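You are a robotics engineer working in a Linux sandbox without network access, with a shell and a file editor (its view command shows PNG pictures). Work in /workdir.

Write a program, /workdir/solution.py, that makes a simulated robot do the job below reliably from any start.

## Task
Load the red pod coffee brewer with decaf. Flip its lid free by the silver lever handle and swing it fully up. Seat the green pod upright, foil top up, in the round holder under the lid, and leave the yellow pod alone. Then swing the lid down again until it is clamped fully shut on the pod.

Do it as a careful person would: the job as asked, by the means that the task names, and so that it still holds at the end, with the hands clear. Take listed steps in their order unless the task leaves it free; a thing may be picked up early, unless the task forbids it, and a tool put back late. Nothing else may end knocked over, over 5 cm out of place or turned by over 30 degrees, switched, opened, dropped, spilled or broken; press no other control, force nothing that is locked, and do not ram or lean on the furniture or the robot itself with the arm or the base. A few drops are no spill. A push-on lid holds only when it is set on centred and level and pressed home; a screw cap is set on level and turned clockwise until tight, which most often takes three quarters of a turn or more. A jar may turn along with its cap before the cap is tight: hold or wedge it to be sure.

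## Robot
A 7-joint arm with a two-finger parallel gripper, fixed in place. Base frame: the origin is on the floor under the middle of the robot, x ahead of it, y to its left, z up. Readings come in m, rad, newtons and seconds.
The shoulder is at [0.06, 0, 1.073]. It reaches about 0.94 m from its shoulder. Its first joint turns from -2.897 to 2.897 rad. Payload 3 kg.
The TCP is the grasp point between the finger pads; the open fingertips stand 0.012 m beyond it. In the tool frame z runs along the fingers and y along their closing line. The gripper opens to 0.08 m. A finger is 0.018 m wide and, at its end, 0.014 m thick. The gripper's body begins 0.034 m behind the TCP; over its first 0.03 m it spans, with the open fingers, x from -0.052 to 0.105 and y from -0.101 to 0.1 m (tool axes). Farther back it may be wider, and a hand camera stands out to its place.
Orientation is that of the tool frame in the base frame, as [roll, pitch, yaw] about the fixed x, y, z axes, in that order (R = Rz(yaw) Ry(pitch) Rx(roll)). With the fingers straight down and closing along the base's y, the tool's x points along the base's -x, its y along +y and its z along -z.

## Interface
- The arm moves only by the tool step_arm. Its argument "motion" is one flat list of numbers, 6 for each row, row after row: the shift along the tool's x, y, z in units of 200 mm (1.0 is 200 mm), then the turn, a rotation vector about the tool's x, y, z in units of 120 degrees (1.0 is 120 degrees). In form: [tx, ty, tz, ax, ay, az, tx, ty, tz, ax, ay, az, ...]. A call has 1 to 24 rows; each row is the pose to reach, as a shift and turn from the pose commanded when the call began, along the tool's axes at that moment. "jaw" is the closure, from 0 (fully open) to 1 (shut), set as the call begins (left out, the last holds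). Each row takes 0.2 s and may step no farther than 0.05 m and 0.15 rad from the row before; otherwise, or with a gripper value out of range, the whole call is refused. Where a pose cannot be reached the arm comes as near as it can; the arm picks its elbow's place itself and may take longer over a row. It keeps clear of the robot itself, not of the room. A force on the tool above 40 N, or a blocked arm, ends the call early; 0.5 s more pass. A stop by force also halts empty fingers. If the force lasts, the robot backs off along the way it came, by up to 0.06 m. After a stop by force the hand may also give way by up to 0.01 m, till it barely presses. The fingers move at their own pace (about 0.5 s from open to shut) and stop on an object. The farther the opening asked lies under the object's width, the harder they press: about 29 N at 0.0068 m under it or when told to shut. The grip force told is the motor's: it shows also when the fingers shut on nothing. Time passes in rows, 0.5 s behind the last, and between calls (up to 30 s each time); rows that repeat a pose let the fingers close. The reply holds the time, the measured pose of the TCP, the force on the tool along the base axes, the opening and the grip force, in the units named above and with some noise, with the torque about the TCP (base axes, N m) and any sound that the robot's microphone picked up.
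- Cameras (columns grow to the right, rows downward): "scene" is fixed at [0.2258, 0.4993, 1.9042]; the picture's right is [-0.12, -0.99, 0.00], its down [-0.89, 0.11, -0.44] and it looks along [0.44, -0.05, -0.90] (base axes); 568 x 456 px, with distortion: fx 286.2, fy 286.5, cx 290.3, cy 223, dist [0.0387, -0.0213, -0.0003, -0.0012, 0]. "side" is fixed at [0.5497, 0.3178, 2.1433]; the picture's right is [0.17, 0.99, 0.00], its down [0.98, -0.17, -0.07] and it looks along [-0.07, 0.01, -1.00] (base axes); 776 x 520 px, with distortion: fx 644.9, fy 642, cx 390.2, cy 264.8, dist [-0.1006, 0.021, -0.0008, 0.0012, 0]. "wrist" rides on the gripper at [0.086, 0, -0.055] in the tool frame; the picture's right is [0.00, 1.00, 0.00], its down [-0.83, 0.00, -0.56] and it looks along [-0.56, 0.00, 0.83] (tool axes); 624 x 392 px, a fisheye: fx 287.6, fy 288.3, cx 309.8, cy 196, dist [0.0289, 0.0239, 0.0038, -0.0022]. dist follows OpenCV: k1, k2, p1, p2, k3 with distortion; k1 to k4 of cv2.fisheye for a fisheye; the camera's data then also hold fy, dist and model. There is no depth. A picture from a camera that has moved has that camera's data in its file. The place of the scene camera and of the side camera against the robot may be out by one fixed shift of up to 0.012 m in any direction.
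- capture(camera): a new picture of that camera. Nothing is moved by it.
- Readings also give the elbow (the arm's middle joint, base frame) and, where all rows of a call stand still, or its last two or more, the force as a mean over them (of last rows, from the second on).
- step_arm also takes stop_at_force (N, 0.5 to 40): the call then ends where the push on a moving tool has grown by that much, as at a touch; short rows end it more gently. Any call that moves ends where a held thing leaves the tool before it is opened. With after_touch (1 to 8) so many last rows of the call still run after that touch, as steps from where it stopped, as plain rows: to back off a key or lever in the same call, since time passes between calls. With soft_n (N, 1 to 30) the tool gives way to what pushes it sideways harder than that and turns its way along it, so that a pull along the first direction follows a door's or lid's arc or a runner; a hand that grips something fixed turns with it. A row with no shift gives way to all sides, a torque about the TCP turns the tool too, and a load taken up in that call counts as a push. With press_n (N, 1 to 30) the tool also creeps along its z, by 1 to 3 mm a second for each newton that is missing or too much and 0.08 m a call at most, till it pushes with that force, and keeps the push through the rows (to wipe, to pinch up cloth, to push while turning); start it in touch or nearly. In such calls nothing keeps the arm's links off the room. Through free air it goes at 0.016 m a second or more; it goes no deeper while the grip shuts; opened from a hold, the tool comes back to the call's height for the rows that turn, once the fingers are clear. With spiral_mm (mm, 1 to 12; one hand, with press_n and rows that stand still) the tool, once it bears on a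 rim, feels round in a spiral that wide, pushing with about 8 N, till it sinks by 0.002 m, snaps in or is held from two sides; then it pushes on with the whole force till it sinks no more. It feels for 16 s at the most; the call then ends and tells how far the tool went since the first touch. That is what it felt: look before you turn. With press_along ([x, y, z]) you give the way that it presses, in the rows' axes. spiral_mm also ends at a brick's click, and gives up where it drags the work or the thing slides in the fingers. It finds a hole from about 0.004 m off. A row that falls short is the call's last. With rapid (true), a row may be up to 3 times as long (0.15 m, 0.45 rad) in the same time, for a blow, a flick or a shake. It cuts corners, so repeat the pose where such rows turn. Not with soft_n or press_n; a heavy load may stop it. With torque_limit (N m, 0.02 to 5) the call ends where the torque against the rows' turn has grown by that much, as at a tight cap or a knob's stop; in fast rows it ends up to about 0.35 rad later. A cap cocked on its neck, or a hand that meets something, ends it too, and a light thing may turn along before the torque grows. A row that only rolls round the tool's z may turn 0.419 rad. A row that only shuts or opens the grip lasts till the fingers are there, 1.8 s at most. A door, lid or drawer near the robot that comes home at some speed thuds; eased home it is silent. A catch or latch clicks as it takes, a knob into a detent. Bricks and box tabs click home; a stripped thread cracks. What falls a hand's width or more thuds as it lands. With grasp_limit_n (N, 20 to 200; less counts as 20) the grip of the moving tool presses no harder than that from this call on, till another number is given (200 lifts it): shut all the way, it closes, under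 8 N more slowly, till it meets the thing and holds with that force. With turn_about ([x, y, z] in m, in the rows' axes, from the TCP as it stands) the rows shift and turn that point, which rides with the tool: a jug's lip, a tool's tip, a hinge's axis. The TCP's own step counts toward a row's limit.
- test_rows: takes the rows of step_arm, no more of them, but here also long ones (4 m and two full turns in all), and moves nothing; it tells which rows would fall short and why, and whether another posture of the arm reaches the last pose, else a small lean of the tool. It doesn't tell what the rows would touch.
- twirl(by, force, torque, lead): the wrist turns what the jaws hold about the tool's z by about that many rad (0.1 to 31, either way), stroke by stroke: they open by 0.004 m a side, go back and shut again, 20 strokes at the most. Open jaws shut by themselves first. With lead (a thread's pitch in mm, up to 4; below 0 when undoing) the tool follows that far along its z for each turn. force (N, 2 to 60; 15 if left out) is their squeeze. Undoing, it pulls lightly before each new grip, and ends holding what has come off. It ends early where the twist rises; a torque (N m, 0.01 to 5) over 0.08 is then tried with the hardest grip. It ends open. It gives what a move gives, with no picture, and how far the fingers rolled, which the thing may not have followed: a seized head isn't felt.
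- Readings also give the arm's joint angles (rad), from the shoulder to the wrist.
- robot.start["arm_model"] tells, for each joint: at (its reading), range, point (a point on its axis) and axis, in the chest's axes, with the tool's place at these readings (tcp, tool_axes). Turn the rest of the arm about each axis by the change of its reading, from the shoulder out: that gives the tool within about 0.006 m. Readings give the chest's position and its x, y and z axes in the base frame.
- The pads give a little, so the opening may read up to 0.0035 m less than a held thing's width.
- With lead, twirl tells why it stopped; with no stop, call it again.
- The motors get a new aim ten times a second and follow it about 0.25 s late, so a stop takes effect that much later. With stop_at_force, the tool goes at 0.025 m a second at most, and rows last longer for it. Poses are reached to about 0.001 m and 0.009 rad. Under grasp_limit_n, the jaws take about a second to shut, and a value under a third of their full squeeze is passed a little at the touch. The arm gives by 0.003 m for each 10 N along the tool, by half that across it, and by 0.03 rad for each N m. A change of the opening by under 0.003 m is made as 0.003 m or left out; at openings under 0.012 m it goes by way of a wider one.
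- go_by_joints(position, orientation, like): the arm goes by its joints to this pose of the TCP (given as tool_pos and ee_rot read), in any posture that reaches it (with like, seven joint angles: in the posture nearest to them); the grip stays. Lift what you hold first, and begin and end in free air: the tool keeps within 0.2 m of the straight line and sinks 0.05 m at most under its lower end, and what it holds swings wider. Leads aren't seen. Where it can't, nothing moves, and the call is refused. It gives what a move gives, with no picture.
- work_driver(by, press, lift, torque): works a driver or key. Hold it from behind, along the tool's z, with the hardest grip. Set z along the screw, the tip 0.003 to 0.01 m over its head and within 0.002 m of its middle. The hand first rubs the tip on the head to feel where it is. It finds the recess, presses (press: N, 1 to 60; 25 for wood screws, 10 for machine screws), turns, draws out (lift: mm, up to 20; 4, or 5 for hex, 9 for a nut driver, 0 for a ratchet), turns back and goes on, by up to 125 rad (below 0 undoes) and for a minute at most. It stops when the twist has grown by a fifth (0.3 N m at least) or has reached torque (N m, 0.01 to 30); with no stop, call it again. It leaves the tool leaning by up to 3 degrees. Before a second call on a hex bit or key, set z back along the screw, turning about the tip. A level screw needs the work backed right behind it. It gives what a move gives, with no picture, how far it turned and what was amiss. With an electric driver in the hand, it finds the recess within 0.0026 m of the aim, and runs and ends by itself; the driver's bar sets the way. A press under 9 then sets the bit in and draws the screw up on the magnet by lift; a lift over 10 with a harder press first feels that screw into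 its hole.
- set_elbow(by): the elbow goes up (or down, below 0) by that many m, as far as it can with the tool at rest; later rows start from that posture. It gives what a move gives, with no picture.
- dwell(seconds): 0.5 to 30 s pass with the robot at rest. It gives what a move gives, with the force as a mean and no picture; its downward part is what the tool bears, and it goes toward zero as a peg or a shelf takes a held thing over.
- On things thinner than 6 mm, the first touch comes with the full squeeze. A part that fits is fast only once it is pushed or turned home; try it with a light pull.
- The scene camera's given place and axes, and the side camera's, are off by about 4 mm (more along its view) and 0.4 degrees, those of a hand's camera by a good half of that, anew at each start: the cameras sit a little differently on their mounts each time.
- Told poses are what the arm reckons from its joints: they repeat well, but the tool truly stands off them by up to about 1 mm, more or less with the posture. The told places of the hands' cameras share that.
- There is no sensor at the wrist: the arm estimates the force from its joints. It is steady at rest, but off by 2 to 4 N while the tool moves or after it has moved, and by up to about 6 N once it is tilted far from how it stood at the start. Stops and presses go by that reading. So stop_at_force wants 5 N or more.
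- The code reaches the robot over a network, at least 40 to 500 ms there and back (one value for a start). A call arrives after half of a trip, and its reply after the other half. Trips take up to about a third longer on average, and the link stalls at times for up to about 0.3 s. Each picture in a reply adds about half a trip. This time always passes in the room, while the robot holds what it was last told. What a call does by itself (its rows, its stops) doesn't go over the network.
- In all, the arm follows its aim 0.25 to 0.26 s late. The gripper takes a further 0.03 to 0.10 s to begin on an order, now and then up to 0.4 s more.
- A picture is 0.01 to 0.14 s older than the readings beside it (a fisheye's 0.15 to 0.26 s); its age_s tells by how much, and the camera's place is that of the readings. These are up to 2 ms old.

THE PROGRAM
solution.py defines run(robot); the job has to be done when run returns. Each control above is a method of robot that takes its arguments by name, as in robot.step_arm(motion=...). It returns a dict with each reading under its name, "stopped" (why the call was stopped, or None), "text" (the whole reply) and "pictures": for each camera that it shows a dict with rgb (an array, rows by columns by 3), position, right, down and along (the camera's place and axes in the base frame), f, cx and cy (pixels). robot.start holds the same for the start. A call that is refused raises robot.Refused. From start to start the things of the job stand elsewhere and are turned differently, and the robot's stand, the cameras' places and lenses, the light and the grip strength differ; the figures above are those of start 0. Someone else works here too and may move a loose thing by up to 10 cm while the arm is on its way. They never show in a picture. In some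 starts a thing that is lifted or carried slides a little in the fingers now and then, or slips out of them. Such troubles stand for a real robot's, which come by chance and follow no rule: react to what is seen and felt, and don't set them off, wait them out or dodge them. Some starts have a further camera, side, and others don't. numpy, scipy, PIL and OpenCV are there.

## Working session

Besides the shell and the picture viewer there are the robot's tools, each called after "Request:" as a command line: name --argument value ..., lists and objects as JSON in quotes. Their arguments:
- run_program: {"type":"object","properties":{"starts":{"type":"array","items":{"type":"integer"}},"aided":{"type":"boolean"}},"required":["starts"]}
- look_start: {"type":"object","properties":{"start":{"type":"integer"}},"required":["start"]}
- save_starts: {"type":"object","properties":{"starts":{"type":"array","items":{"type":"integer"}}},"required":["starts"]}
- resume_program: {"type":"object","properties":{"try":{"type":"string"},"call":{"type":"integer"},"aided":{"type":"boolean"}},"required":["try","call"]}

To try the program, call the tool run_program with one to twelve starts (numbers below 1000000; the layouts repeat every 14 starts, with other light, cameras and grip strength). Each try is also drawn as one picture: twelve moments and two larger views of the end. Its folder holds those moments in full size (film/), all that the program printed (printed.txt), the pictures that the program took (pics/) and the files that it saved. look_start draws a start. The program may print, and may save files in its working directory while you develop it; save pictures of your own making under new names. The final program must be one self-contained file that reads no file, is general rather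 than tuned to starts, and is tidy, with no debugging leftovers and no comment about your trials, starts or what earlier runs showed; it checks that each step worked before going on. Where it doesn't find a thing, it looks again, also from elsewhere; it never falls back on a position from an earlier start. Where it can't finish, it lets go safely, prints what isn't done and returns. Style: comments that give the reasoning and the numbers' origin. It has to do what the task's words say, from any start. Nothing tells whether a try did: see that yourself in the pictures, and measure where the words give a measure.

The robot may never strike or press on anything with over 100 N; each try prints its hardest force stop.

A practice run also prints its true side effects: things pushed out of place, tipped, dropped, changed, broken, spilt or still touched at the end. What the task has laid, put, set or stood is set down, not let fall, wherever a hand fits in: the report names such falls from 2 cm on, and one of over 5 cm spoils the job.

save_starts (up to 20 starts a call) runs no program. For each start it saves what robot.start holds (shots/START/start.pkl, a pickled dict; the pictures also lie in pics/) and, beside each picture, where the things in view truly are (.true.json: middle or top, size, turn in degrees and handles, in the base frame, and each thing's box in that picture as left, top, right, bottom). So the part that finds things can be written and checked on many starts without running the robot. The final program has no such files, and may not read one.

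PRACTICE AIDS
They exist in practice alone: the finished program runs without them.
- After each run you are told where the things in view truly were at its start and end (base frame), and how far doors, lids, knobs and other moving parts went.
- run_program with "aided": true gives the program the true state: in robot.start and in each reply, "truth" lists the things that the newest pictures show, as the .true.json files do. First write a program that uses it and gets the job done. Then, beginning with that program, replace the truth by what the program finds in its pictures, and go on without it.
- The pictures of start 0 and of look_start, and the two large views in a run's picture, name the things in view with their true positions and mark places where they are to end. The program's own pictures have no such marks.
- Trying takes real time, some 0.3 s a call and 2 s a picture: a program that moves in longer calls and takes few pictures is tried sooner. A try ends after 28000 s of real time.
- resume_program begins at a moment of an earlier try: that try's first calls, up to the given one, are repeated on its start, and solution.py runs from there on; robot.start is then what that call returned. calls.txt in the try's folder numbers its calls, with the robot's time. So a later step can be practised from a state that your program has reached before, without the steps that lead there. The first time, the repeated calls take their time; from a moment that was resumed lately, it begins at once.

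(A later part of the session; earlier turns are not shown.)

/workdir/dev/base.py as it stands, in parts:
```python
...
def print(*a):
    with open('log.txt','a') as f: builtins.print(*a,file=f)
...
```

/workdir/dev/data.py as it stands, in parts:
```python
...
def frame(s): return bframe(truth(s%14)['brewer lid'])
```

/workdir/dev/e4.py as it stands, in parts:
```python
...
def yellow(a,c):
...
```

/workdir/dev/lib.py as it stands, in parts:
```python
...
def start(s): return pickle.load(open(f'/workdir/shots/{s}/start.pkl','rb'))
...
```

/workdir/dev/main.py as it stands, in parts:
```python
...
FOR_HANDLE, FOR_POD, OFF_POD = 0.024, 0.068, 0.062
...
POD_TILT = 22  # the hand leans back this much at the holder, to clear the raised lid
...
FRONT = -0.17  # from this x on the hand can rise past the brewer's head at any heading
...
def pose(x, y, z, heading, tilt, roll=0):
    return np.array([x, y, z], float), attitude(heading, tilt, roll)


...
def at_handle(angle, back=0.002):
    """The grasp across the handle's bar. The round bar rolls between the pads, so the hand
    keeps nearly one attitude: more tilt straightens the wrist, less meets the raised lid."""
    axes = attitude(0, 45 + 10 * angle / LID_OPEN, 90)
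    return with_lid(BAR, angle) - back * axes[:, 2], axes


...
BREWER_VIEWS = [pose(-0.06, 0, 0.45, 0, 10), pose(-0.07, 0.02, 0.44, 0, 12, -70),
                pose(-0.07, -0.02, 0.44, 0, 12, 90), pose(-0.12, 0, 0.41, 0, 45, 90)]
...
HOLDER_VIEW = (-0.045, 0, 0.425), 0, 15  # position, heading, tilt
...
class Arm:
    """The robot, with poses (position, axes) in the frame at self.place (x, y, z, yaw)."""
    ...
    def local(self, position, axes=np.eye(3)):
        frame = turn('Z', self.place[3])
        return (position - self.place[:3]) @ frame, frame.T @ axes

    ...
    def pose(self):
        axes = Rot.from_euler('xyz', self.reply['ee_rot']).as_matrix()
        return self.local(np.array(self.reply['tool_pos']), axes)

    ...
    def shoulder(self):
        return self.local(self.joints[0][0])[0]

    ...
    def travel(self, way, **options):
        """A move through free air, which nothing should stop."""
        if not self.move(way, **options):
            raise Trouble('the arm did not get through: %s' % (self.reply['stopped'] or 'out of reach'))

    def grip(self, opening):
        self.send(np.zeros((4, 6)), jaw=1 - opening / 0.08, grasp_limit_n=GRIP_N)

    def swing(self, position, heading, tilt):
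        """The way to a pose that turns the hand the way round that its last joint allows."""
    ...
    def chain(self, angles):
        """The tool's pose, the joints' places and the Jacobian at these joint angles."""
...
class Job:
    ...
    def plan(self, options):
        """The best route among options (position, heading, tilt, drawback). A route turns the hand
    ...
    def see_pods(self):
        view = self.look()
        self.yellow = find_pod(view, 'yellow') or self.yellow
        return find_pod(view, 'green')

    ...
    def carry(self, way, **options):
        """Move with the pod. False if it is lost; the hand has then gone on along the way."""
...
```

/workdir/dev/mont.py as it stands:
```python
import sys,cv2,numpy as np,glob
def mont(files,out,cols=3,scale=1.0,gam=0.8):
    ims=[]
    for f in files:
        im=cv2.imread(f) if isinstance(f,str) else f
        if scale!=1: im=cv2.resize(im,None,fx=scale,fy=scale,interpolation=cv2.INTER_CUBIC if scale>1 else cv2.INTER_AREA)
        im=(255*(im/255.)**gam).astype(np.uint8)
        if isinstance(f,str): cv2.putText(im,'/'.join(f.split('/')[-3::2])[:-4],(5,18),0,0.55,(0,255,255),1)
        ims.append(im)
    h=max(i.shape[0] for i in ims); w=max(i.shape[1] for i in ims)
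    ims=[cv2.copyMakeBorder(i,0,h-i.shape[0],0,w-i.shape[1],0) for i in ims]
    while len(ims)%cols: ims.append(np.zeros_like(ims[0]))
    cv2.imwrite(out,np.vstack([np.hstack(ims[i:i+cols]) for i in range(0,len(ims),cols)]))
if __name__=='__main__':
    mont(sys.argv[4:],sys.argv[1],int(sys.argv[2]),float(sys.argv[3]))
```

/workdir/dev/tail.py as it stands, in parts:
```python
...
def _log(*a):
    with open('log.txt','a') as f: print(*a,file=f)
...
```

View /workdir/runs/010_start21/film.png

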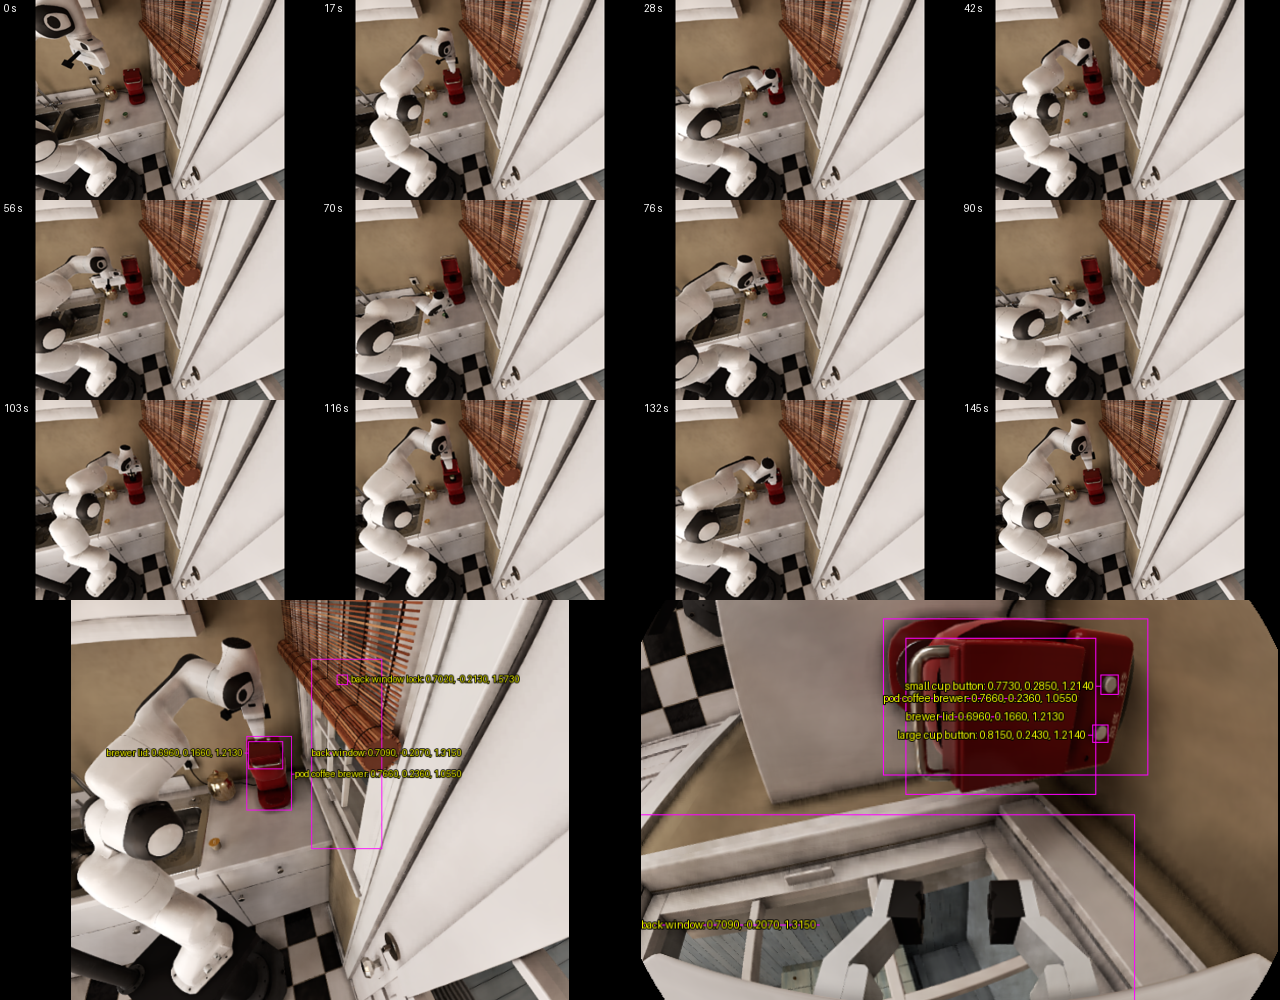

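```bash
cd /workdir && cat > dev/harness.py <<'EOF'


# ---- practice harness: puts the pod in an awkward state once
import os, zlib
MODE = '@MODE@'
_seat = Job.seat
def _truth(job, tag):
    r = job.robot.capture(camera='wrist')
    for t in r.get('truth', []):
        if 'pod' in str(t.get('name')) and 'brewer' not in str(t.get('name')):
            _log('   TRUTH', tag, {k: v for k, v in t.items() if k not in ('box',)})
def seat(self):
    if getattr(self, 'messed', False):
        return _seat(self)
    self.messed = True
    arm = self.arm
    rng = np.random.default_rng(zlib.crc32(self.robot.start['pictures']['scene']['rgb'].tobytes()))
    if MODE == 'tip':
        for _ in range(50):
            spot = np.array([rng.uniform(-0.27, -0.11), rng.uniform(0.0, 0.25), 0.05])
            h = rng.uniform(-130, 220)
            if self.yellow is not None and np.linalg.norm(spot - self.yellow.top) < 0.09: continue
            try:
                route = self.plan([(spot, h, -33, 0)]); break
            except Trouble: pass
        print('HARNESS tip at', spot, h)
        self.carry(route.down + [route.goal])
        arm.grip(FOR_POD); self.holding = None
        arm.travel(route.up)
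        return None
    if MODE == 'drop':
        z = rng.uniform(0.08, 0.3)
        p, a = arm.pose
        print('HARNESS drop from', z)
        self.carry([(np.r_[p[:2], z], a)])
        arm.grip(FOR_POD); self.holding = None
        arm.travel([(p, a)])
        return None
    if MODE == 'holder':
        off = np.r_[rng.uniform(-0.025, 0.0), rng.uniform(-0.015, 0.015), 0]
        z = rng.uniform(0.345, 0.37)
        print('HARNESS drop over holder', off, z)
        self.carry(arm.swing((FRONT, 0.05, 0.37), 0, POD_TILT) + [pose(off[0], off[1], 0.37, 0, POD_TILT), pose(off[0], off[1], z, 0, POD_TILT)])
        arm.grip(FOR_POD); self.holding = None
        arm.travel([pose(off[0], off[1], 0.37, 0, POD_TILT)])
        arm.travel(arm.swing(*HOLDER_VIEW), opening=FOR_POD)
        return self.see_pods()
Job.seat = seat
EOF
cat > dev/mk.sh <<'EOF'
#!/bin/bash
cd /workdir
if [ -z "$1" ]; then cat dev/main.py dev/tail.py > solution.py; else (cat dev/main.py dev/tail.py; sed "s/@MODE@/$1/" dev/harness.py) > solution.py; fi
python -c "import ast;ast.parse(open('solution.py').read())"
EOF
cat > dev/lg.sh <<'EOF'
#!/bin/bash
# usage: lg.sh run [from-pattern]
sed 's/  */ /g; s/ q \[[^]]*\]//; s/elb \[[^]]*\]//; s/the force on the tool changed by as much as was aske\?/FORCE/; s/\[\] *$//' /workdir/runs/$1/log.txt | grep -v '^ E ' | cut -c1-170 | sed -n "/${2:-find_brewer}/,\$p"
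EOF
chmod +x dev/*.sh; dev/mk.sh tip
```

```text
(no output)
```

Request:
run_program --starts '[0,1,2,3,4,5]' --aided true

```text
start 0: the program ran to its end; ended at 221 s after 95 calls; force stops 0; side effects: none; picture: runs/011_start0/film.png
truly, at the start (base frame, m): brewer lid middle [0.625, 0.378, 1.213], turned to -0.0 degrees (shut 0.0, open 95.0); decaf pod middle [0.473, 0.422, 0.92], turned -50.0 degrees; brewer pod holder top [0.63, 0.383, 1.179], turned -45.0 degrees; back window middle [0.638, 0.005, 1.315], slid to 0.0 (shut 0.0, open 0.36); back window lock middle [0.631, -0.001, 1.573], turned to 0.0 degrees (shut 0.0, open 100.0)
truly, at the end (base frame, m): brewer lid middle [0.625, 0.378, 1.213], turned to -0.0 degrees (shut 0.0, open 95.0); decaf pod middle [0.63, 0.382, 1.201], turned -11.0 degrees; brewer pod holder top [0.63, 0.383, 1.179], turned -45.0 degrees; small cup button middle [0.702, 0.497, 1.214], slid to -0.0 (shut 0.0, open 0.004); large cup button middle [0.745, 0.455, 1.214], slid to -0.0 (shut 0.0, open 0.004); back window middle [0.638, 0.005, 1.315], slid to 0.0 (shut 0.0, open 0.36); back window lock middle [0.631, -0.001, 1.573], turned to 0.0 degrees (shut 0.0, open 100.0); pod coffee brewer middle [0.696, 0.448, 1.055], turned -45.0 degrees
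truly, parts that move: brewer lid turns from 0 (shut) to 95 (open) degrees: -0 at the start, -0 to 95 on the way, -0 at the end; back window slides from 0 (shut) to 360 (open) mm: 0 at the start, 0 to 0 on the way, 0 at the end; back window lock turns from 0 (shut) to 100 (open) degrees: 0 at the start, 0 to 0 on the way, 0 at the end; small cup button slides from 0 (shut) to 4 (open) mm: -0 at the start, -0 to -0 on the way, -0 at the end; large cup button slides from 0 (shut) to 4 (open) mm: -0 at the start, -0 to -0 on the way, -0 at the end
The lid is up, at 92.4 degrees.
HARNESS tip at [-0.2131  0.1517  0.05  ] 35.04542410068663
The pod leans by 80 degrees.
The pod is seated, 0.2 mm from the middle.
The lid is shut, at 0.3 degrees.
The brewer is loaded with the decaf pod and shut.

start 1: the program ran to its end; ended at 8 s after 4 calls; force stops 0; side effects: none; picture: runs/011_start1/film.png
truly, at the start (base frame, m): brewer lid middle [0.696, 0.378, 1.213], turned to -0.0 degrees (shut 0.0, open 95.0); decaf pod middle [0.383, 0.288, 0.92], turned 47.0 degrees
truly, at the end (base frame, m): brewer lid middle [0.696, 0.378, 1.213], turned to -0.0 degrees (shut 0.0, open 95.0); decaf pod middle [0.383, 0.288, 0.92], turned 47.0 degrees; small cup button middle [0.773, 0.497, 1.214], slid to -0.0 (shut 0.0, open 0.004); large cup button middle [0.815, 0.455, 1.214], slid to -0.0 (shut 0.0, open 0.004); back window middle [0.709, 0.005, 1.315], slid to 0.0 (shut 0.0, open 0.36); pod coffee brewer middle [0.766, 0.448, 1.055], turned -45.0 degrees; back window lock middle [0.702, -0.001, 1.573], turned to 0.0 degrees (shut 0.0, open 100.0); brewer water tank middle [0.86, 0.541, 1.032], turned -45.0 degrees
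truly, parts that move: brewer lid turns from 0 (shut) to 95 (open) degrees: -0 at the start, -0 to -0 on the way, -0 at the end; back window slides from 0 (shut) to 360 (open) mm: 0 at the start, 0 to 0 on the way, 0 at the end; back window lock turns from 0 (shut) to 100 (open) degrees: 0 at the start, 0 to 0 on the way, 0 at the end; small cup button slides from 0 (shut) to 4 (open) mm: -0 at the start, -0 to -0 on the way, -0 at the end; large cup button slides from 0 (shut) to 4 (open) mm: -0 at the start, -0 to -0 on the way, -0 at the end
Not done: finding the brewer, raising the lid, seating the green pod, shutting the lid (the arm did not get through: out of reach).

start 2: the program ran to its end; ended at 221 s after 102 calls; force stops 0; side effects: none; picture: runs/011_start2/film.png
truly, at the start (base frame, m): brewer lid middle [0.275, 0.609, 1.213], turned to -0.0 degrees (shut 0.0, open 95.0); decaf pod middle [0.059, 0.567, 0.92], turned -147.0 degrees; brewer pod holder top [0.275, 0.616, 1.179], turned 0.0 degrees; back window lock middle [0.547, 0.346, 1.573], turned to 0.0 degrees (shut 0.0, open 100.0); back window middle [0.548, 0.355, 1.315], slid to 0.0 (shut 0.0, open 0.36)
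truly, at the end (base frame, m): brewer lid middle [0.275, 0.609, 1.213], turned to -0.0 degrees (shut 0.0, open 95.0); decaf pod middle [0.276, 0.616, 1.201], turned -154.0 degrees; brewer pod holder top [0.275, 0.616, 1.179], turned 0.0 degrees; small cup button middle [0.245, 0.748, 1.214], slid to -0.0 (shut 0.0, open 0.004); large cup button middle [0.305, 0.748, 1.214], slid to -0.0 (shut 0.0, open 0.004); back window middle [0.548, 0.355, 1.315], slid to 0.0 (shut 0.0, open 0.36); back window lock middle [0.547, 0.346, 1.573], turned to 0.0 degrees (shut 0.0, open 100.0); pod coffee brewer middle [0.275, 0.709, 1.055], turned 0.0 degrees
truly, parts that move: brewer lid turns from 0 (shut) to 95 (open) degrees: -0 at the start, -0 to 95 on the way, -0 at the end; back window lock turns from 0 (shut) to 100 (open) degrees: 0 at the start, 0 to 0 on the way, 0 at the end; back window slides from 0 (shut) to 360 (open) mm: 0 at the start, 0 to 0 on the way, 0 at the end; small cup button slides from 0 (shut) to 4 (open) mm: -0 at the start, -0 to -0 on the way, -0 at the end; large cup button slides from 0 (shut) to 4 (open) mm: -0 at the start, -0 to -0 on the way, -0 at the end
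The lid is up, at 95.0 degrees.
The pod leans by 79 degrees.
The pod leans by 79 degrees.
HARNESS tip at [-0.1451  0.1594  0.05  ] 117.54219349742047
The pod leans by 80 degrees.
The pod is seated, 0.5 mm from the middle.
The lid is shut, at 0.2 degrees.
The brewer is loaded with the decaf pod and shut.

start 3: the program ran to its end; ended at 213 s after 91 calls; force stops 0; side effects: none; picture: runs/011_start3/film.png
truly, at the start (base frame, m): brewer lid middle [0.59, 0.413, 1.213], turned to -0.0 degrees (shut 0.0, open 95.0); decaf pod middle [0.332, 0.315, 0.92], turned 34.0 degrees; brewer pod holder top [0.595, 0.418, 1.179], turned -45.0 degrees
truly, at the end (base frame, m): brewer lid middle [0.59, 0.413, 1.213], turned to -0.0 degrees (shut 0.0, open 95.0); decaf pod middle [0.595, 0.418, 1.201], turned 65.0 degrees; brewer pod holder top [0.595, 0.418, 1.179], turned -45.0 degrees; large cup button middle [0.709, 0.49, 1.214], slid to -0.0 (shut 0.0, open 0.004); small cup button middle [0.667, 0.533, 1.214], slid to -0.0 (shut 0.0, open 0.004); back window middle [0.603, 0.04, 1.315], slid to 0.0 (shut 0.0, open 0.36); back window lock middle [0.596, 0.034, 1.573], turned to 0.0 degrees (shut 0.0, open 100.0); pod coffee brewer middle [0.66, 0.484, 1.055], turned -45.0 degrees
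truly, parts that move: brewer lid turns from 0 (shut) to 95 (open) degrees: -0 at the start, -0 to 95 on the way, -0 at the end; back window slides from 0 (shut) to 360 (open) mm: 0 at the start, 0 to 0 on the way, 0 at the end; back window lock turns from 0 (shut) to 100 (open) degrees: 0 at the start, 0 to 0 on the way, 0 at the end; small cup button slides from 0 (shut) to 4 (open) mm: -0 at the start, -0 to -0 on the way, -0 at the end; large cup button slides from 0 (shut) to 4 (open) mm: -0 at the start, -0 to -0 on the way, -0 at the end
The lid is up, at 94.9 degrees.
HARNESS tip at [-0.243   0.0637  0.05  ] 50.79379959519616
The pod leans by 80 degrees.
The pod is seated, 0.1 mm from the middle.
The lid is shut, at 0.5 degrees.
The brewer is loaded with the decaf pod and shut.

start 4: the program ran to its end; ended at 119 s after 53 calls; force stops 0; side effects: pod tipped; picture: runs/011_start4/film.png
truly, at the start (base frame, m): brewer lid middle [0.625, 0.378, 1.213], turned to -0.0 degrees (shut 0.0, open 95.0); decaf pod middle [0.348, 0.286, 0.92], turned -97.0 degrees; brewer pod holder top [0.63, 0.383, 1.179], turned -45.0 degrees; back window lock middle [0.631, -0.001, 1.573], turned to 0.0 degrees (shut 0.0, open 100.0); back window middle [0.638, 0.005, 1.315], slid to 0.0 (shut 0.0, open 0.36)
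truly, at the end (base frame, m): brewer lid middle [0.675, 0.428, 1.307], turned to 92.4 degrees (shut 0.0, open 95.0); decaf pod middle [0.45, 0.305, 0.92], turned -151.0 degrees; brewer pod holder top [0.63, 0.383, 1.179], turned -45.0 degrees; breakfast blend pod middle [0.255, 0.424, 0.92], turned -135.0 degrees; small cup button middle [0.702, 0.497, 1.214], slid to -0.0 (shut 0.0, open 0.004); large cup button middle [0.745, 0.455, 1.214], slid to -0.0 (shut 0.0, open 0.004); pod coffee brewer middle [0.696, 0.448, 1.055], turned -45.0 degrees; sugar jar lid middle [0.527, 0.668, 1.055], turned -135.0 degrees; back window middle [0.638, 0.005, 1.315], slid to 0.0 (shut 0.0, open 0.36)
truly, parts that move: brewer lid turns from 0 (shut) to 95 (open) degrees: -0 at the start, -0 to 95 on the way, 92.4 at the end; back window lock turns from 0 (shut) to 100 (open) degrees: 0 at the start, 0 to 0 on the way, 0 at the end; back window slides from 0 (shut) to 360 (open) mm: 0 at the start, 0 to 0 on the way, 0 at the end; small cup button slides from 0 (shut) to 4 (open) mm: -0 at the start, -0 to -0 on the way, -0 at the end; large cup button slides from 0 (shut) to 4 (open) mm: -0 at the start, -0 to -0 on the way, -0 at the end
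The lid is up, at 94.7 degrees.
HARNESS tip at [-0.1809  0.0829  0.05  ] -108.26667886775107
Not done: seating the green pod, shutting the lid (the green pod is nowhere in sight).

start 5: the program ran to its end; ended at 208 s after 93 calls; force stops 0; side effects: none; picture: runs/011_start5/film.png
truly, at the start (base frame, m): brewer lid middle [0.709, -0.175, 1.213], turned to -0.0 degrees (shut 0.0, open 95.0); decaf pod middle [0.641, 0.152, 0.92], turned -45.0 degrees
truly, at the end (base frame, m): brewer lid middle [0.709, -0.175, 1.213], turned to -0.0 degrees (shut 0.0, open 95.0); decaf pod middle [0.716, -0.173, 1.201], turned -92.0 degrees; small cup button middle [0.848, -0.145, 1.214], slid to -0.0 (shut 0.0, open 0.004); large cup button middle [0.848, -0.205, 1.214], slid to -0.0 (shut 0.0, open 0.004); back window middle [0.455, -0.448, 1.315], slid to 0.0 (shut 0.0, open 0.36); back window lock middle [0.446, -0.447, 1.573], turned to 0.0 degrees (shut 0.0, open 100.0); pod coffee brewer middle [0.809, -0.175, 1.055], turned -90.0 degrees
truly, parts that move: brewer lid turns from 0 (shut) to 95 (open) degrees: -0 at the start, -0 to 95 on the way, -0 at the end; back window slides from 0 (shut) to 360 (open) mm: 0 at the start, 0 to 0 on the way, 0 at the end; back window lock turns from 0 (shut) to 100 (open) degrees: 0 at the start, 0 to 0 on the way, 0 at the end; small cup button slides from 0 (shut) to 4 (open) mm: -0 at the start, -0 to -0 on the way, -0 at the end; large cup button slides from 0 (shut) to 4 (open) mm: -0 at the start, -0 to -0 on the way, -0 at the end
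The lid is up, at 94.4 degrees.
HARNESS tip at [-0.2116  0.1266  0.05  ] 115.95930667963049
The pod leans by 80 degrees.
The pod is seated, 2.3 mm from the middle.
The lid is shut, at 0.6 degrees.
The brewer is loaded with the decaf pod and shut.
```

```bash
cd /workdir && cat runs/011_start1/log.txt | cut -c1-260; cat runs/011_start1/calls.txt | cut -c1-300; echo; dev/lg.sh 011_start4 seat; echo; dev/lg.sh 011_start2 measure_holder | head -70; ls runs/011_start4/pics
```

```text
      E [ 0.1 -0.6 -0.3] [-1.2  1.   2. ]
find_brewer/<module> t=2.6 p [0.4563 0.2469 1.3797] F [-0.6  0.4 -1.5] w 0.0799 q [ 0.51 -0.15  0.04  1.43  0.01  1.86  0.55] elb [0.09 0.02 1.4 ]  []
      E [ 0.4  0.3 -0.4] [-3.  -2.7 -2.6]
find_brewer/<module> t=4.7 p [0.4565 0.2484 1.3799] F [-0.2  0.4 -1.4] w 0.0799 q [ 0.56 -0.35  0.    1.71 -0.    1.51  0.  ] elb [ 0.03 -0.02  1.4 ]  []
      E [-24.9  10.7   3.1] [ -4.5 -12.1 -29.4]
measure_brewer/find_brewer t=7.5 p [-0.0851  0.0114  0.4532] F [-0.6  0.   0. ] w 0.0799 q [ 0.51  0.56 -0.02  0.55  0.07  1.85 -0.28] elb [-0.5   0.14  0.4 ]  []
1 2.6 s step_arm
2 4.7 s step_arm
3 5.0 s capture
4 7.5 s step_arm

carry/seat t=74.6 p [-0.2239 0.1062 0.3598] F [ 1.3 -0.1 2.4] w 0.046  
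carry/seat t=76.7 p [-0.1814 0.0832 0.3605] F [ 0.5 -0.2 -0.8] w 0.046  
carry/seat t=79.8 p [-0.1808 0.0825 0.1145] F [ 1.1 -0.4 -0.4] w 0.046  
carry/seat t=81.2 p [-0.1807 0.0833 0.1158] F [ 1.2 -1.1 -1.1] w 0.046  
carry/seat t=82.9 p [-0.1806 0.0833 0.0495] F [ 1.6 -0.6 -0.8] w 0.046  
grip/seat t=84.6 p [-0.1807 0.083 0.0496] F [ 1.5 -0.4 -0.6] w 0.068  
seat/load_pod t=87.7 p [-0.1804 0.081 0.3599] F [ 0.1 -0.4 0.9] w 0.068  
search/load_pod t=91.8 p [-0.22 0.1505 0.3601] F [-0.4 -2. 3.4] w 0.068  
 FIT find_pod yellow [-0.2373 0.2935 0.0415 0. 0. 0. ] -> [-0.2371 0.2943 0.0415 0.002 -0.0011 0.0006] [1.]
search/load_pod t=96.1 p [-0.1798 0.2194 0.3806] F [ 0.7 -3. 0.5] w 0.068  
 FIT find_pod yellow [-0.2368 0.2948 0.0415 0. 0. 0. ] -> [-0.2369 0.2948 0.0416 -0.0003 0.0016 0. ] [1.]
search/load_pod t=101.9 p [-0.1981 0.0462 0.3799] F [ 0.8 -2.5 1.5] w 0.068  
search/load_pod t=103.4 p [-0.1994 0.0298 0.3796] F [ 2.3 -2.1 1.9] w 0.068  
 FIT find_pod yellow [-0.2369 0.3076 0.0235 0. 0. 0. ] -> [-0.2371 0.3078 0.0236 -0.0091 -0.0002 0.0538] [1.]
search/load_pod t=108.0 p [-0.1009 0.2004 0.3805] F [ 0.4 -1.8 0.1] w 0.068  
 FIT find_pod yellow [-0.2344 0.2948 0.0415 0. 0. 0. ] -> [-0.2358 0.2954 0.0415 0.002 0.0036 -0.0004] [1.]
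search/load_pod t=113.8 p [-0.0498 0.0164 0.422 ] F [ 1. -0.7 0.6] w 0.068  
search/load_pod t=115.4 p [-0.0448 0.0001 0.4246] F [ 1.6 -0.4 0.2] w 0.068  
search/load_pod t=118.2 p [-0.2198 0.1501 0.3592] F [ 1.4 -1.3 1.6] w 0.068  
 FIT find_pod yellow [-0.2374 0.2935 0.0415 0. 0. 0. ] -> [-0.2373 0.2944 0.0415 0.0023 -0.001 0.0004] [1.]

measure_holder/load_pod t=49.2 p [-0.0439 0.0003 0.4246] F [-0. -0.2 0.3] w 0.0684  
 FIT measure_holder not red [0. 0.] -> [-0.0015 -0.0006] [0.64]
search/load_pod t=51.9 p [-0.2207 0.1502 0.36 ] F [-1.1 -3.5 -1.8] w 0.0684  
 FIT find_pod yellow [-0.2366 0.2954 0.0415 0. 0. 0. ] -> [-0.2363 0.2961 0.0415 0.0022 -0.0005 0.0004] [1.]
 FIT find_pod green [-0.0391 0.2194 0.0235 0. 0. 0. ] -> [-0.0408 0.2188 0.0236 -0.0036 0.0136 0.0137] [0.62]
 PLAN [-0.0408 0.2188 0.0836] -14.215642404536766 0 room 0.025
stand_up/load_pod t=56.0 p [-0.0409 0.2189 0.1482] F [ 0.5 -1.9 0.1] w 0.0684  
 FIT find_pod green [-0.0502 0.2162 0.0415 0. 0. 0. ] -> [-0.049 0.2158 0.0415 0.0006 -0.0005 -0.0228] [1.]
stand_up/load_pod t=59.5 p [-0.1703 0.2187 0.3606] F [ 1.8 -1. -2.4] w 0.0684  
search/load_pod t=61.1 p [-0.2201 0.1503 0.3602] F [-0.9 -1.8 -2.1] w 0.0684  
 FIT find_pod yellow [-0.2366 0.2954 0.0415 0. 0. 0. ] -> [-0.2364 0.296 0.0415 0.0023 -0.0006 0.0007] [1.]
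 FIT find_pod green [-0.0392 0.2193 0.0235 0. 0. 0. ] -> [-0.0398 0.2192 0.0236 -0.0037 0.0138 0.008 ] [0.62]
 PLAN [-0.0398 0.2192 0.0836] -14.543579050467969 0 room 0.0254
stand_up/load_pod t=65.2 p [-0.0397 0.2181 0.1477] F [-0.6 -1.1 0.2] w 0.0684  
 FIT find_pod green [-0.0504 0.216 0.0415 0. 0. 0. ] -> [-0.0491 0.2156 0.0415 -0.0004 -0.0013 -0.0244] [1.]
stand_up/load_pod t=68.7 p [-0.1695 0.2203 0.3607] F [ 0.6 -3.5 -1.9] w 0.0684  
search/load_pod t=70.3 p [-0.2202 0.1496 0.3602] F [ 0.5 -1.6 -2.1] w 0.0684  
 FIT find_pod yellow [-0.2365 0.2956 0.0415 0. 0. 0. ] -> [-0.2363 0.2961 0.0415 0.002 -0.0009 0.0002] [1.]
 FIT find_pod green [-0.039 0.2196 0.0235 0. 0. 0. ] -> [-0.0397 0.2194 0.0236 -0.0038 0.0138 0.0123] [0.55]
 FIT find_pod green [-0.0505 0.2165 0.0415 0. 0. 0. ] -> [-0.0498 0.2165 0.0415 -0.001 0.0013 0.1633] [1.]
 PLAN [-0.0498 0.2165 0.0355] 0 22 room 0.021
pick_up/load_pod t=75.0 p [-0.0503 0.2153 0.1 ] F [0. 0. 0.8] w 0.0684  
 FIT find_pod green [-0.0521 0.2155 0.0415 0. 0. 0. ] -> [-0.049 0.2155 0.0416 0.0015 -0.0067 -0.0221] [1.]
grasp/pick_up t=78.8 p [-0.0498 0.216 0.0351] F [-0.3 -1. -0.6] w 0.0684  
grip/grasp t=80.4 p [-0.0491 0.2159 0.0355] F [-1.3 -3.7 -0.8] w 0.046  
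carry/grasp t=82.0 p [-0.0493 0.2171 0.1003] F [-0.5 -1.3 1.2] w 0.046  
carry/grasp t=84.0 p [-0.1705 0.2162 0.1007] F [ 1.6 -0.9 0. ] w 0.046  
carry/grasp t=87.1 p [-0.1699 0.2164 0.3601] F [-0.5 -1.2 -0.9] w 0.046  
 PLAN [-0.1451 0.1594 0.05 ] 117.54219349742047 -33 room 0.035
carry/seat t=89.4 p [-0.1701 0.1976 0.3598] F [ 0.9 -0.8 -0.3] w 0.046  
carry/seat t=91.5 p [-0.1697 0.1787 0.3604] F [ 0.1 -0.3 -1.4] w 0.046  
carry/seat t=93.8 p [-0.17 0.1591 0.3599] F [-0. -0.8 -0.8] w 0.046  
carry/seat t=96.8 p [-0.1696 0.1593 0.1149] F [-0.3 -1.6 -1.6] w 0.046  
carry/seat t=98.0 p [-0.1452 0.1592 0.115 ] F [-0.9 -0.8 -1.2] w 0.046  
carry/seat t=99.6 p [-0.1446 0.1598 0.0504] F [ 0.1 -0.9 -2. ] w 0.046  
grip/seat t=101.2 p [-0.1446 0.1598 0.0504] F [ 0.1 -0.9 -1.8] w 0.0679  
seat/load_pod t=104.2 p [-0.1711 0.1602 0.36 ] F [ 1.5 -0.8 -1.4] w 0.0679  
search/load_pod t=108.8 p [-0.2194 0.1503 0.3596] F [ 1.8 -1.7 0.5] w 0.0679  
 FIT find_pod yellow [-0.2368 0.2956 0.0415 0. 0. 0. ] -> [-0.2366 0.2961 0.0415 0.0017 -0.0001 -0.0002] [1.]
search/load_pod t=112.9 p [-0.1798 0.2194 0.3806] F [ 1.8 0.2 -3.1] w 0.0679  
 FIT find_pod yellow [-0.2354 0.2961 0.0415 0. 0. 0. ] -> [-0.2357 0.296 0.0415 0. 0.0006 -0. ] [1.]
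 FIT find_pod green [-0.1601 0.183 0.0235 0. 0. 0. ] -> [-0.1605 0.1836 0.0235 -0.0019 -0.0011 -0.0079] [0.91]
 PLAN [-0.1605 0.1836 0.0835] 359.5469187045468 0 room 0.056
stand_up/load_pod t=118.6 p [-0.1619 0.1838 0.1482] F [ 0.5 -0.9 -0.9] w 0.0679  
 FIT find_pod yellow [-0.2361 0.294 0.0415 0. 0. 0. ] -> [-0.2357 0.2952 0.0418 0.012 -0.0016 0.0002] [1.]
 FIT find_pod green [-0.1602 0.1817 0.0235 0. 0. 0. ] -> [-0.1603 0.1828 0.0235 0.0007 0.0005 -0.0105] [0.97]
stand_up/load_pod t=121.6 p [-0.17 0.1831 0.36 ] F [ 1.2 -0.9 -0.2] w 0.0679  
 PLAN [-0.1589 0.1802 0.026 ] 119.3981352505396 -40 room 0.011
stand_up/load_pod t=127.1 p [-0.1697 0.1803 0.2255] F [-1.7 -0.1 -1.3] w 0.0679  
stand_up/load_pod t=129.1 p [-0.1585 0.1801 0.0912] F [ 0.4 -1.5 -1.2] w 0.0679  
grasp/stand_up t=132.7 p [-0.1586 0.1807 0.026 ] F [-0.5 -1.1 -0.9] w 0.0679  
grip/grasp t=134.3 p [-0.1586 0.1807 0.0261] F [-0.3 -1.2 -0.8] w 0.0457  
carry/grasp t=135.9 p [-0.1595 0.1799 0.0909] F [ 0.2 -1.8 -1.6] w 0.0457  
carry/grasp t=137.1 p [-0.1697 0.1799 0.091 ] F [ 2.2 -0.2 -0.3] w 0.0457  
carry/grasp t=140.3 p [-0.1697 0.1817 0.3605] F [ 0.8 -0.7 -0.9] w 0.0457  
 PLAN [-0.17 0.1 0.0355] 0 30.0 room 0.0124
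carry/put_down t=142.8 p [-0.1698 0.1548 0.3602] F [ 0.9 -1.9 -2.2] w 0.0457  
carry/put_down t=145.2 p [-0.1705 0.1271 0.3599] F [-0.3 -2.7 -2. ] w 0.0457  
carry/put_down t=147.6 p [-0.1697 0.1 0.3601] F [ 0.6 -2.1 0.7] w 0.0457  
carry/put_down t=150.8 p [-0.1705 0.0998 0.1008] F [-0.2 -2.6 1.6] w 0.0457  
carry/put_down t=152.0 p [-0.1693 0.0995 0.1009] F [ 0.5 -2.4 0.5] w 0.0457  
put_down/stand_up t=155.3 p [-0.1701 0.1004 0.0444] F [-3.4 -1.2 3.2] w 0.0457  stopped in row 14: FORCE 
grip/put_down t=156.9 p [-0.17 0.1005 0.0444] F [-1.7 -1.1 -0.3] w 0.0678  
put_down/stand_up t=160.9 p [-0.1697 0.0983 0.3596] F [ 0.6 -2.2 -0.5] w 0.0678  
search/load_pod t=163.1 p [-0.2208 0.15 0.3605] F [ 1.1 -0.6 -0.2] w 0.0678  
 FIT find_pod yellow [-0.2367 0.2954 0.0415 0. 0. 0. ] -> [-0.2364 0.296 0.0415 0.0017 -0.0006 0.0004] [1.]
 FIT find_pod green [-0.1818 0.1006 0.0415 0. 0. 0. ] -> [-0.1813 0.1002 0.0415 0.0001 0.0006 0.1575] [1.]
 PLAN [-0.1813 0.1002 0.0355] 0 22 room 0.021
pick_up/load_pod t=167.2 p [-0.1813 0.1018 0.1003] F [ 0.3 -1.7 1.1] w 0.0678  
 FIT find_pod green [-0.1839 0.0993 0.0415 0. 0. 0. ] -> [-0.1805 0.0992 0.0415 -0.0003 -0.0042 0.0127] [1.]
000_scene.json
000_scene.png
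000_side.json
000_side.png
000_wrist.json
000_wrist.png
003_wrist.json
003_wrist.png
006_wrist.json
006_wrist.png
009_wrist.json
009_wrist.png
012_wrist.json
012_wrist.png
014_wrist.json
014_wrist.png
028_wrist.json
028_wrist.png
030_wrist.json
030_wrist.png
033_wrist.json
033_wrist.png
036_wrist.json
036_wrist.png
054_wrist.json
054_wrist.png
057_wrist.json
057_wrist.png
061_wrist.json
061_wrist.png
064_wrist.json
064_wrist.png
068_wrist.json
068_wrist.png
070_wrist.json
070_wrist.png
```

```bash
cd /workdir && P=runs/011_start4/pics; python dev/mont.py /tmp/m.png 2 1 $P/054_wrist.png $P/057_wrist.png $P/061_wrist.png $P/064_wrist.png; cat dev/data.py; cat dev/kin.py | head -60
```

```text
import sys,glob,os,re; sys.path.insert(0,'/workdir/dev')
from lib import *
np.set_printoptions(precision=4,suppress=True,linewidth=200)
def runs(pref=('007','008')):
    out=[]
    for d in sorted(glob.glob('/workdir/runs/*')):
        b=os.path.basename(d)
        if b[:3] in pref: out.append((d,int(b.split('start')[1])))
    return out
def wr(d): return sorted(f[:-4] for f in glob.glob(d+'/pics/*_wrist.png'))
def frame(s): return bframe(truth(s%14)['brewer lid'])
import numpy as np, pickle
from scipy.spatial.transform import Rotation as Rot
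M=pickle.load(open('/workdir/shots/0/start.pkl','rb'))['arm_model']
AT=np.array(M['at']); PT=np.array(M['point'])+[0,0,1.073]; AX=np.array(M['axis']); AX/=np.linalg.norm(AX,axis=1)[:,None]
TCP=np.array(M['tcp'])+[0,0,1.073]; TA=Rot.from_matrix(np.array(M['tool_axes']).T).as_matrix(); RNG=np.array(M['range'])
def rod(a,t):
    K=np.array([[0,-a[2],a[1]],[a[2],0,-a[0]],[-a[1],a[0],0]]); return np.eye(3)+np.sin(t)*K+(1-np.cos(t))*K@K
def fk(q):
    R=np.eye(3); t=np.zeros(3); pts=[]; ax=[]
    for i in range(7):
        pts.append(R@PT[i]+t); ax.append(R@AX[i])
        Q=rod(AX[i],q[i]-AT[i]); t=t+R@(PT[i]-Q@PT[i]); R=R@Q
    p=R@TCP+t; pts=np.array(pts); ax=np.array(ax)
    J=np.vstack([np.cross(ax,p-pts).T,ax.T])
    return p,R@TA,J,pts
def ik(q,p,R,W=np.ones(7),it=30,lam=1e-2):
    q=np.array(q,float)
    for _ in range(it):
        a,A,J,pts=fk(q); e=np.r_[p-a,Rot.from_matrix(R@A.T).as_rotvec()]
        if np.linalg.norm(e)<1e-5: break
        free=W.copy()
        for k in range(3):
            dq=free*(J.T@np.linalg.solve(J*free@J.T+lam**2*np.eye(6),e))
            bad=((q+dq<RNG[:,0])|(q+dq>RNG[:,1]))&(free>0)
            if not bad.any(): break
            free=np.where(bad,0,free)
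        q=np.clip(q+dq*min(1,0.2/(np.abs(dq).max()+1e-9)),RNG[:,0],RNG[:,1])
    return q,np.linalg.norm(e)
def follow(q,way,o=np.zeros(3),B=np.eye(3),step=0.04,turn=0.13,**kw):
    p,R,_,_=fk(q); out=[]
    for a,A in way:
        a=o+B@np.array(a,float); A=B@A
        w=Rot.from_matrix(R.T@A).as_rotvec(); n=max(1,int(np.ceil(max(np.linalg.norm(a-p)/step,np.linalg.norm(w)/turn))))
        for i in range(1,n+1):
            q,e=ik(q,p+(a-p)*i/n,R@Rot.from_rotvec(w*i/n).as_matrix(),**kw); out.append((q,e))
        p,R=a,A
    return out
DOWN=np.array([[-1.,0,0],[0,1,0],[0,0,-1]])
def att(yaw,tilt,roll=0):
    return Rot.from_euler('ZY',[yaw,-tilt],degrees=True).as_matrix()@DOWN@Rot.from_euler('z',roll,degrees=True).as_matrix()
```

View /tmp/m.png

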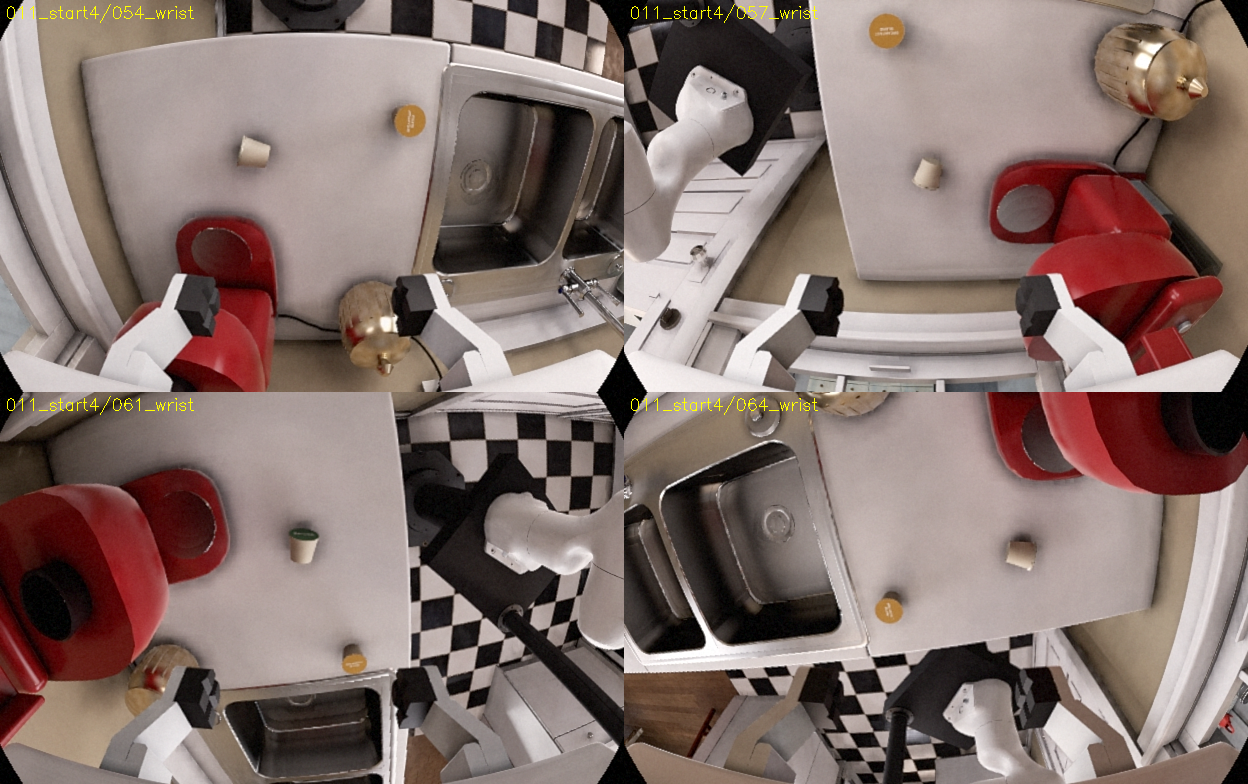

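```bash
cd /workdir && cat > dev/t12.py <<'EOF'
import sys; sys.path.insert(0,'/workdir/dev')
from data import *
import pickle, main as m, types
import numpy as np
poses={'V0':m.BREWER_VIEWS[0],'V1':m.BREWER_VIEWS[1],'V2':m.BREWER_VIEWS[2],'V3':m.BREWER_VIEWS[3],'h0':m.at_handle(0),'h50':m.at_handle(50),'h75':m.at_handle(75),'h98':m.at_handle(98),'lid':m.LID_VIEW,'hold':m.pose(*m.HOLDER_VIEW[0],*m.HOLDER_VIEW[1:]),'over':m.pose(0,0,.37,0,22),'seat':m.pose(0,0,.316,0,22)}
for i,v in enumerate(m.COUNTER_VIEWS): poses['C%d'%i]=m.pose(*v[0],*v[1:])
print('   shoulder(brewer frame)  ',' '.join('%5s'%k for k in poses))
for s in range(14):
    st=pickle.load(open(f'/workdir/shots/{s}/start.pkl','rb'))
    arm=m.Arm(types.SimpleNamespace(start=st))
    o,B=frame(s)[:2]
    arm.place=np.r_[o[:2],0.8985,np.degrees(np.arctan2(B[1,0],B[0,0]))]
    p,R,pts,J=arm.chain(np.array(st['joint angles']))
    # wrist centre (joint 5/6 intersection) depends on q7; approximate with flange
    if s==0: print('joint pts in tool', ((pts-p)@R).round(3).tolist(), arm.limits.round(2).tolist())
    sh=arm.local(arm.joints[1][0])[0]
    out=[]
    for k,(a,A) in poses.items():
        f=a+A@((pts[6]-p)@R)
        # joint6 centre lies 0.088 from the axis, at best towards the shoulder
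        d=f-sh; z=A[:,2]; lat=d-(d@z)*z
        out.append(np.linalg.norm(d-0.088*lat/np.linalg.norm(lat)))
    print('%2d'%s,sh.round(2),'%.2f'%np.hypot(*sh[:2]),' '.join('%5.2f'%x for x in out))
EOF
python dev/t12.py
```

```text
   shoulder(brewer frame)      V0    V1    V2    V3    h0   h50   h75   h98   lid  hold  over  seat    C0    C1    C2    C3
joint pts in tool [[0.279, -0.02, 0.233], [0.279, -0.02, 0.233], [0.504, -0.025, 0.012], [0.446, -0.021, -0.047], [0.088, -0.004, -0.207], [0.088, -0.004, -0.207], [0.0, -0.0, -0.1]] [[-2.86, 2.86], [-1.73, 1.73], [-2.86, 2.86], [0.1, 3.04], [-2.86, 2.86], [-0.58, 3.12], [-3.65, 2.08]]
 0 [-0.67  0.13  0.17] 0.69  0.63  0.61  0.62  0.50  0.49  0.57  0.63  0.69  0.60  0.62  0.62  0.60  0.49  0.51  0.50  0.56
 1 [-0.72  0.18  0.17] 0.75  0.69  0.66  0.67  0.56  0.55  0.62  0.68  0.74  0.65  0.68  0.68  0.66  0.53  0.55  0.55  0.60
 2 [-0.62  0.21  0.17] 0.65  0.61  0.59  0.60  0.48  0.46  0.54  0.60  0.66  0.58  0.60  0.59  0.57  0.45  0.46  0.47  0.50
 3 [-0.67  0.08  0.17] 0.68  0.63  0.61  0.61  0.49  0.48  0.56  0.62  0.68  0.59  0.62  0.62  0.59  0.49  0.52  0.49  0.56
 4 [-0.67  0.13  0.17] 0.69  0.64  0.61  0.62  0.50  0.49  0.57  0.63  0.69  0.60  0.62  0.62  0.60  0.49  0.51  0.50  0.56
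 5 [-0.66  0.17  0.17] 0.68  0.63  0.61  0.62  0.50  0.48  0.56  0.62  0.68  0.59  0.62  0.62  0.60  0.47  0.50  0.49  0.54
 6 [-0.67  0.13  0.17] 0.69  0.64  0.61  0.62  0.50  0.49  0.57  0.63  0.69  0.60  0.62  0.62  0.60  0.49  0.51  0.50  0.56
 7 [-0.57  0.33  0.17] 0.66  0.63  0.60  0.62  0.50  0.49  0.56  0.62  0.67  0.60  0.61  0.61  0.58  0.44  0.44  0.49  0.48
 8 [-0.67  0.08  0.17] 0.68  0.63  0.61  0.61  0.49  0.48  0.56  0.62  0.68  0.59  0.62  0.62  0.59  0.49  0.52  0.49  0.56
 9 [-0.62  0.13  0.17] 0.64  0.60  0.57  0.58  0.46  0.44  0.52  0.59  0.65  0.56  0.58  0.58  0.56  0.45  0.48  0.46  0.51
10 [-0.62  0.18  0.17] 0.65  0.61  0.58  0.59  0.47  0.46  0.54  0.60  0.66  0.57  0.59  0.59  0.57  0.45  0.47  0.47  0.51
11 [-0.72  0.13  0.17] 0.74  0.68  0.65  0.66  0.54  0.54  0.61  0.67  0.73  0.64  0.67  0.67  0.65  0.53  0.55  0.54  0.60
12 [-0.67  0.13  0.17] 0.69  0.64  0.61  0.62  0.50  0.49  0.57  0.63  0.69  0.60  0.62  0.62  0.60  0.49  0.51  0.50  0.56
13 [-0.67  0.17  0.17] 0.69  0.64  0.61  0.62  0.50  0.49  0.57  0.63  0.69  0.60  0.62  0.62  0.60  0.48  0.50  0.50  0.55
```

```bash
cd /workdir && sed -i 's/f=a+A@((pts\[6\]-p)@R)/f=a-0.207*A[:,2]/' dev/t12.py && python dev/t12.py; grep -h "" runs/00[2-6]_start1/printed.txt 2>/dev/null | tail -5; ls runs | grep -E "start(1|11|15)$"
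```

```text
   shoulder(brewer frame)      V0    V1    V2    V3    h0   h50   h75   h98   lid  hold  over  seat    C0    C1    C2    C3
joint pts in tool [[0.279, -0.02, 0.233], [0.279, -0.02, 0.233], [0.504, -0.025, 0.012], [0.446, -0.021, -0.047], [0.088, -0.004, -0.207], [0.088, -0.004, -0.207], [0.0, -0.0, -0.1]] [[-2.86, 2.86], [-1.73, 1.73], [-2.86, 2.86], [0.1, 3.04], [-2.86, 2.86], [-0.58, 3.12], [-3.65, 2.08]]
 0 [-0.67  0.13  0.17] 0.69  0.69  0.66  0.67  0.49  0.45  0.53  0.59  0.64  0.64  0.66  0.64  0.61  0.57  0.58  0.57  0.60
 1 [-0.72  0.18  0.17] 0.75  0.73  0.71  0.72  0.54  0.51  0.59  0.64  0.70  0.69  0.71  0.69  0.66  0.61  0.62  0.61  0.64
 2 [-0.62  0.21  0.17] 0.65  0.67  0.64  0.65  0.47  0.43  0.52  0.57  0.62  0.63  0.64  0.61  0.58  0.53  0.54  0.54  0.56
 3 [-0.67  0.08  0.17] 0.68  0.68  0.66  0.66  0.48  0.44  0.53  0.59  0.64  0.64  0.65  0.63  0.60  0.57  0.59  0.57  0.61
 4 [-0.67  0.13  0.17] 0.69  0.69  0.66  0.67  0.49  0.45  0.53  0.59  0.64  0.64  0.66  0.64  0.61  0.57  0.58  0.57  0.60
 5 [-0.66  0.17  0.17] 0.68  0.68  0.66  0.67  0.48  0.45  0.53  0.59  0.64  0.64  0.66  0.63  0.60  0.56  0.57  0.56  0.59
 6 [-0.67  0.13  0.17] 0.69  0.69  0.66  0.67  0.49  0.45  0.53  0.59  0.64  0.64  0.66  0.64  0.61  0.57  0.58  0.57  0.60
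 7 [-0.57  0.33  0.17] 0.66  0.68  0.65  0.67  0.50  0.46  0.54  0.59  0.63  0.65  0.66  0.63  0.60  0.53  0.52  0.55  0.54
 8 [-0.67  0.08  0.17] 0.68  0.68  0.66  0.66  0.48  0.44  0.53  0.59  0.64  0.64  0.65  0.63  0.60  0.57  0.59  0.57  0.61
 9 [-0.62  0.13  0.17] 0.64  0.65  0.63  0.63  0.45  0.41  0.50  0.56  0.61  0.61  0.63  0.60  0.57  0.54  0.55  0.54  0.57
10 [-0.62  0.18  0.17] 0.65  0.66  0.64  0.65  0.47  0.42  0.51  0.57  0.62  0.62  0.64  0.61  0.58  0.54  0.55  0.54  0.56
11 [-0.72  0.13  0.17] 0.74  0.72  0.70  0.71  0.52  0.49  0.57  0.63  0.69  0.68  0.70  0.68  0.65  0.61  0.62  0.61  0.64
12 [-0.67  0.13  0.17] 0.69  0.69  0.66  0.67  0.49  0.45  0.53  0.59  0.64  0.64  0.66  0.64  0.61  0.57  0.58  0.57  0.60
13 [-0.67  0.17  0.17] 0.69  0.69  0.66  0.67  0.49  0.45  0.54  0.60  0.65  0.65  0.66  0.64  0.61  0.57  0.58  0.57  0.60
   pod [0.0005 0.0042 1.201 ] 0
jaw t=120.3 p [-0.0857  0.0001  1.2013] z [ 0.71  0.   -0.71] F [0.2 1.5 1.2] w 0.0235 0.1 q [ 0.6  -0.01 -0.09  2.02  0.51  0.41  0.89] elb [-0.65  0.16  1.39] | None | ['mean force: [-0.93, 1.38, 1.25]', 'stops so far: 1, the hardest at 58 N'] []
 t=123.0 p [-0.1994  0.0487  1.3497] z [ 0.17 -0.   -0.99] F [-0.4  0.9 -1.2] w 0.0235 0.1 q [ 0.52 -0.08  0.    1.49  0.04  1.57  1.32] elb [-0.67  0.17  1.4 ] | None | ['stops so far: 1, the hardest at 58 N'] []
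   lid -0.0 [-0.0844  0.      1.2   ]
   pod [0.0005 0.0042 1.201 ] 0
005_start1
006_start11
006_start15
008_start11
008_start15
011_start1
```

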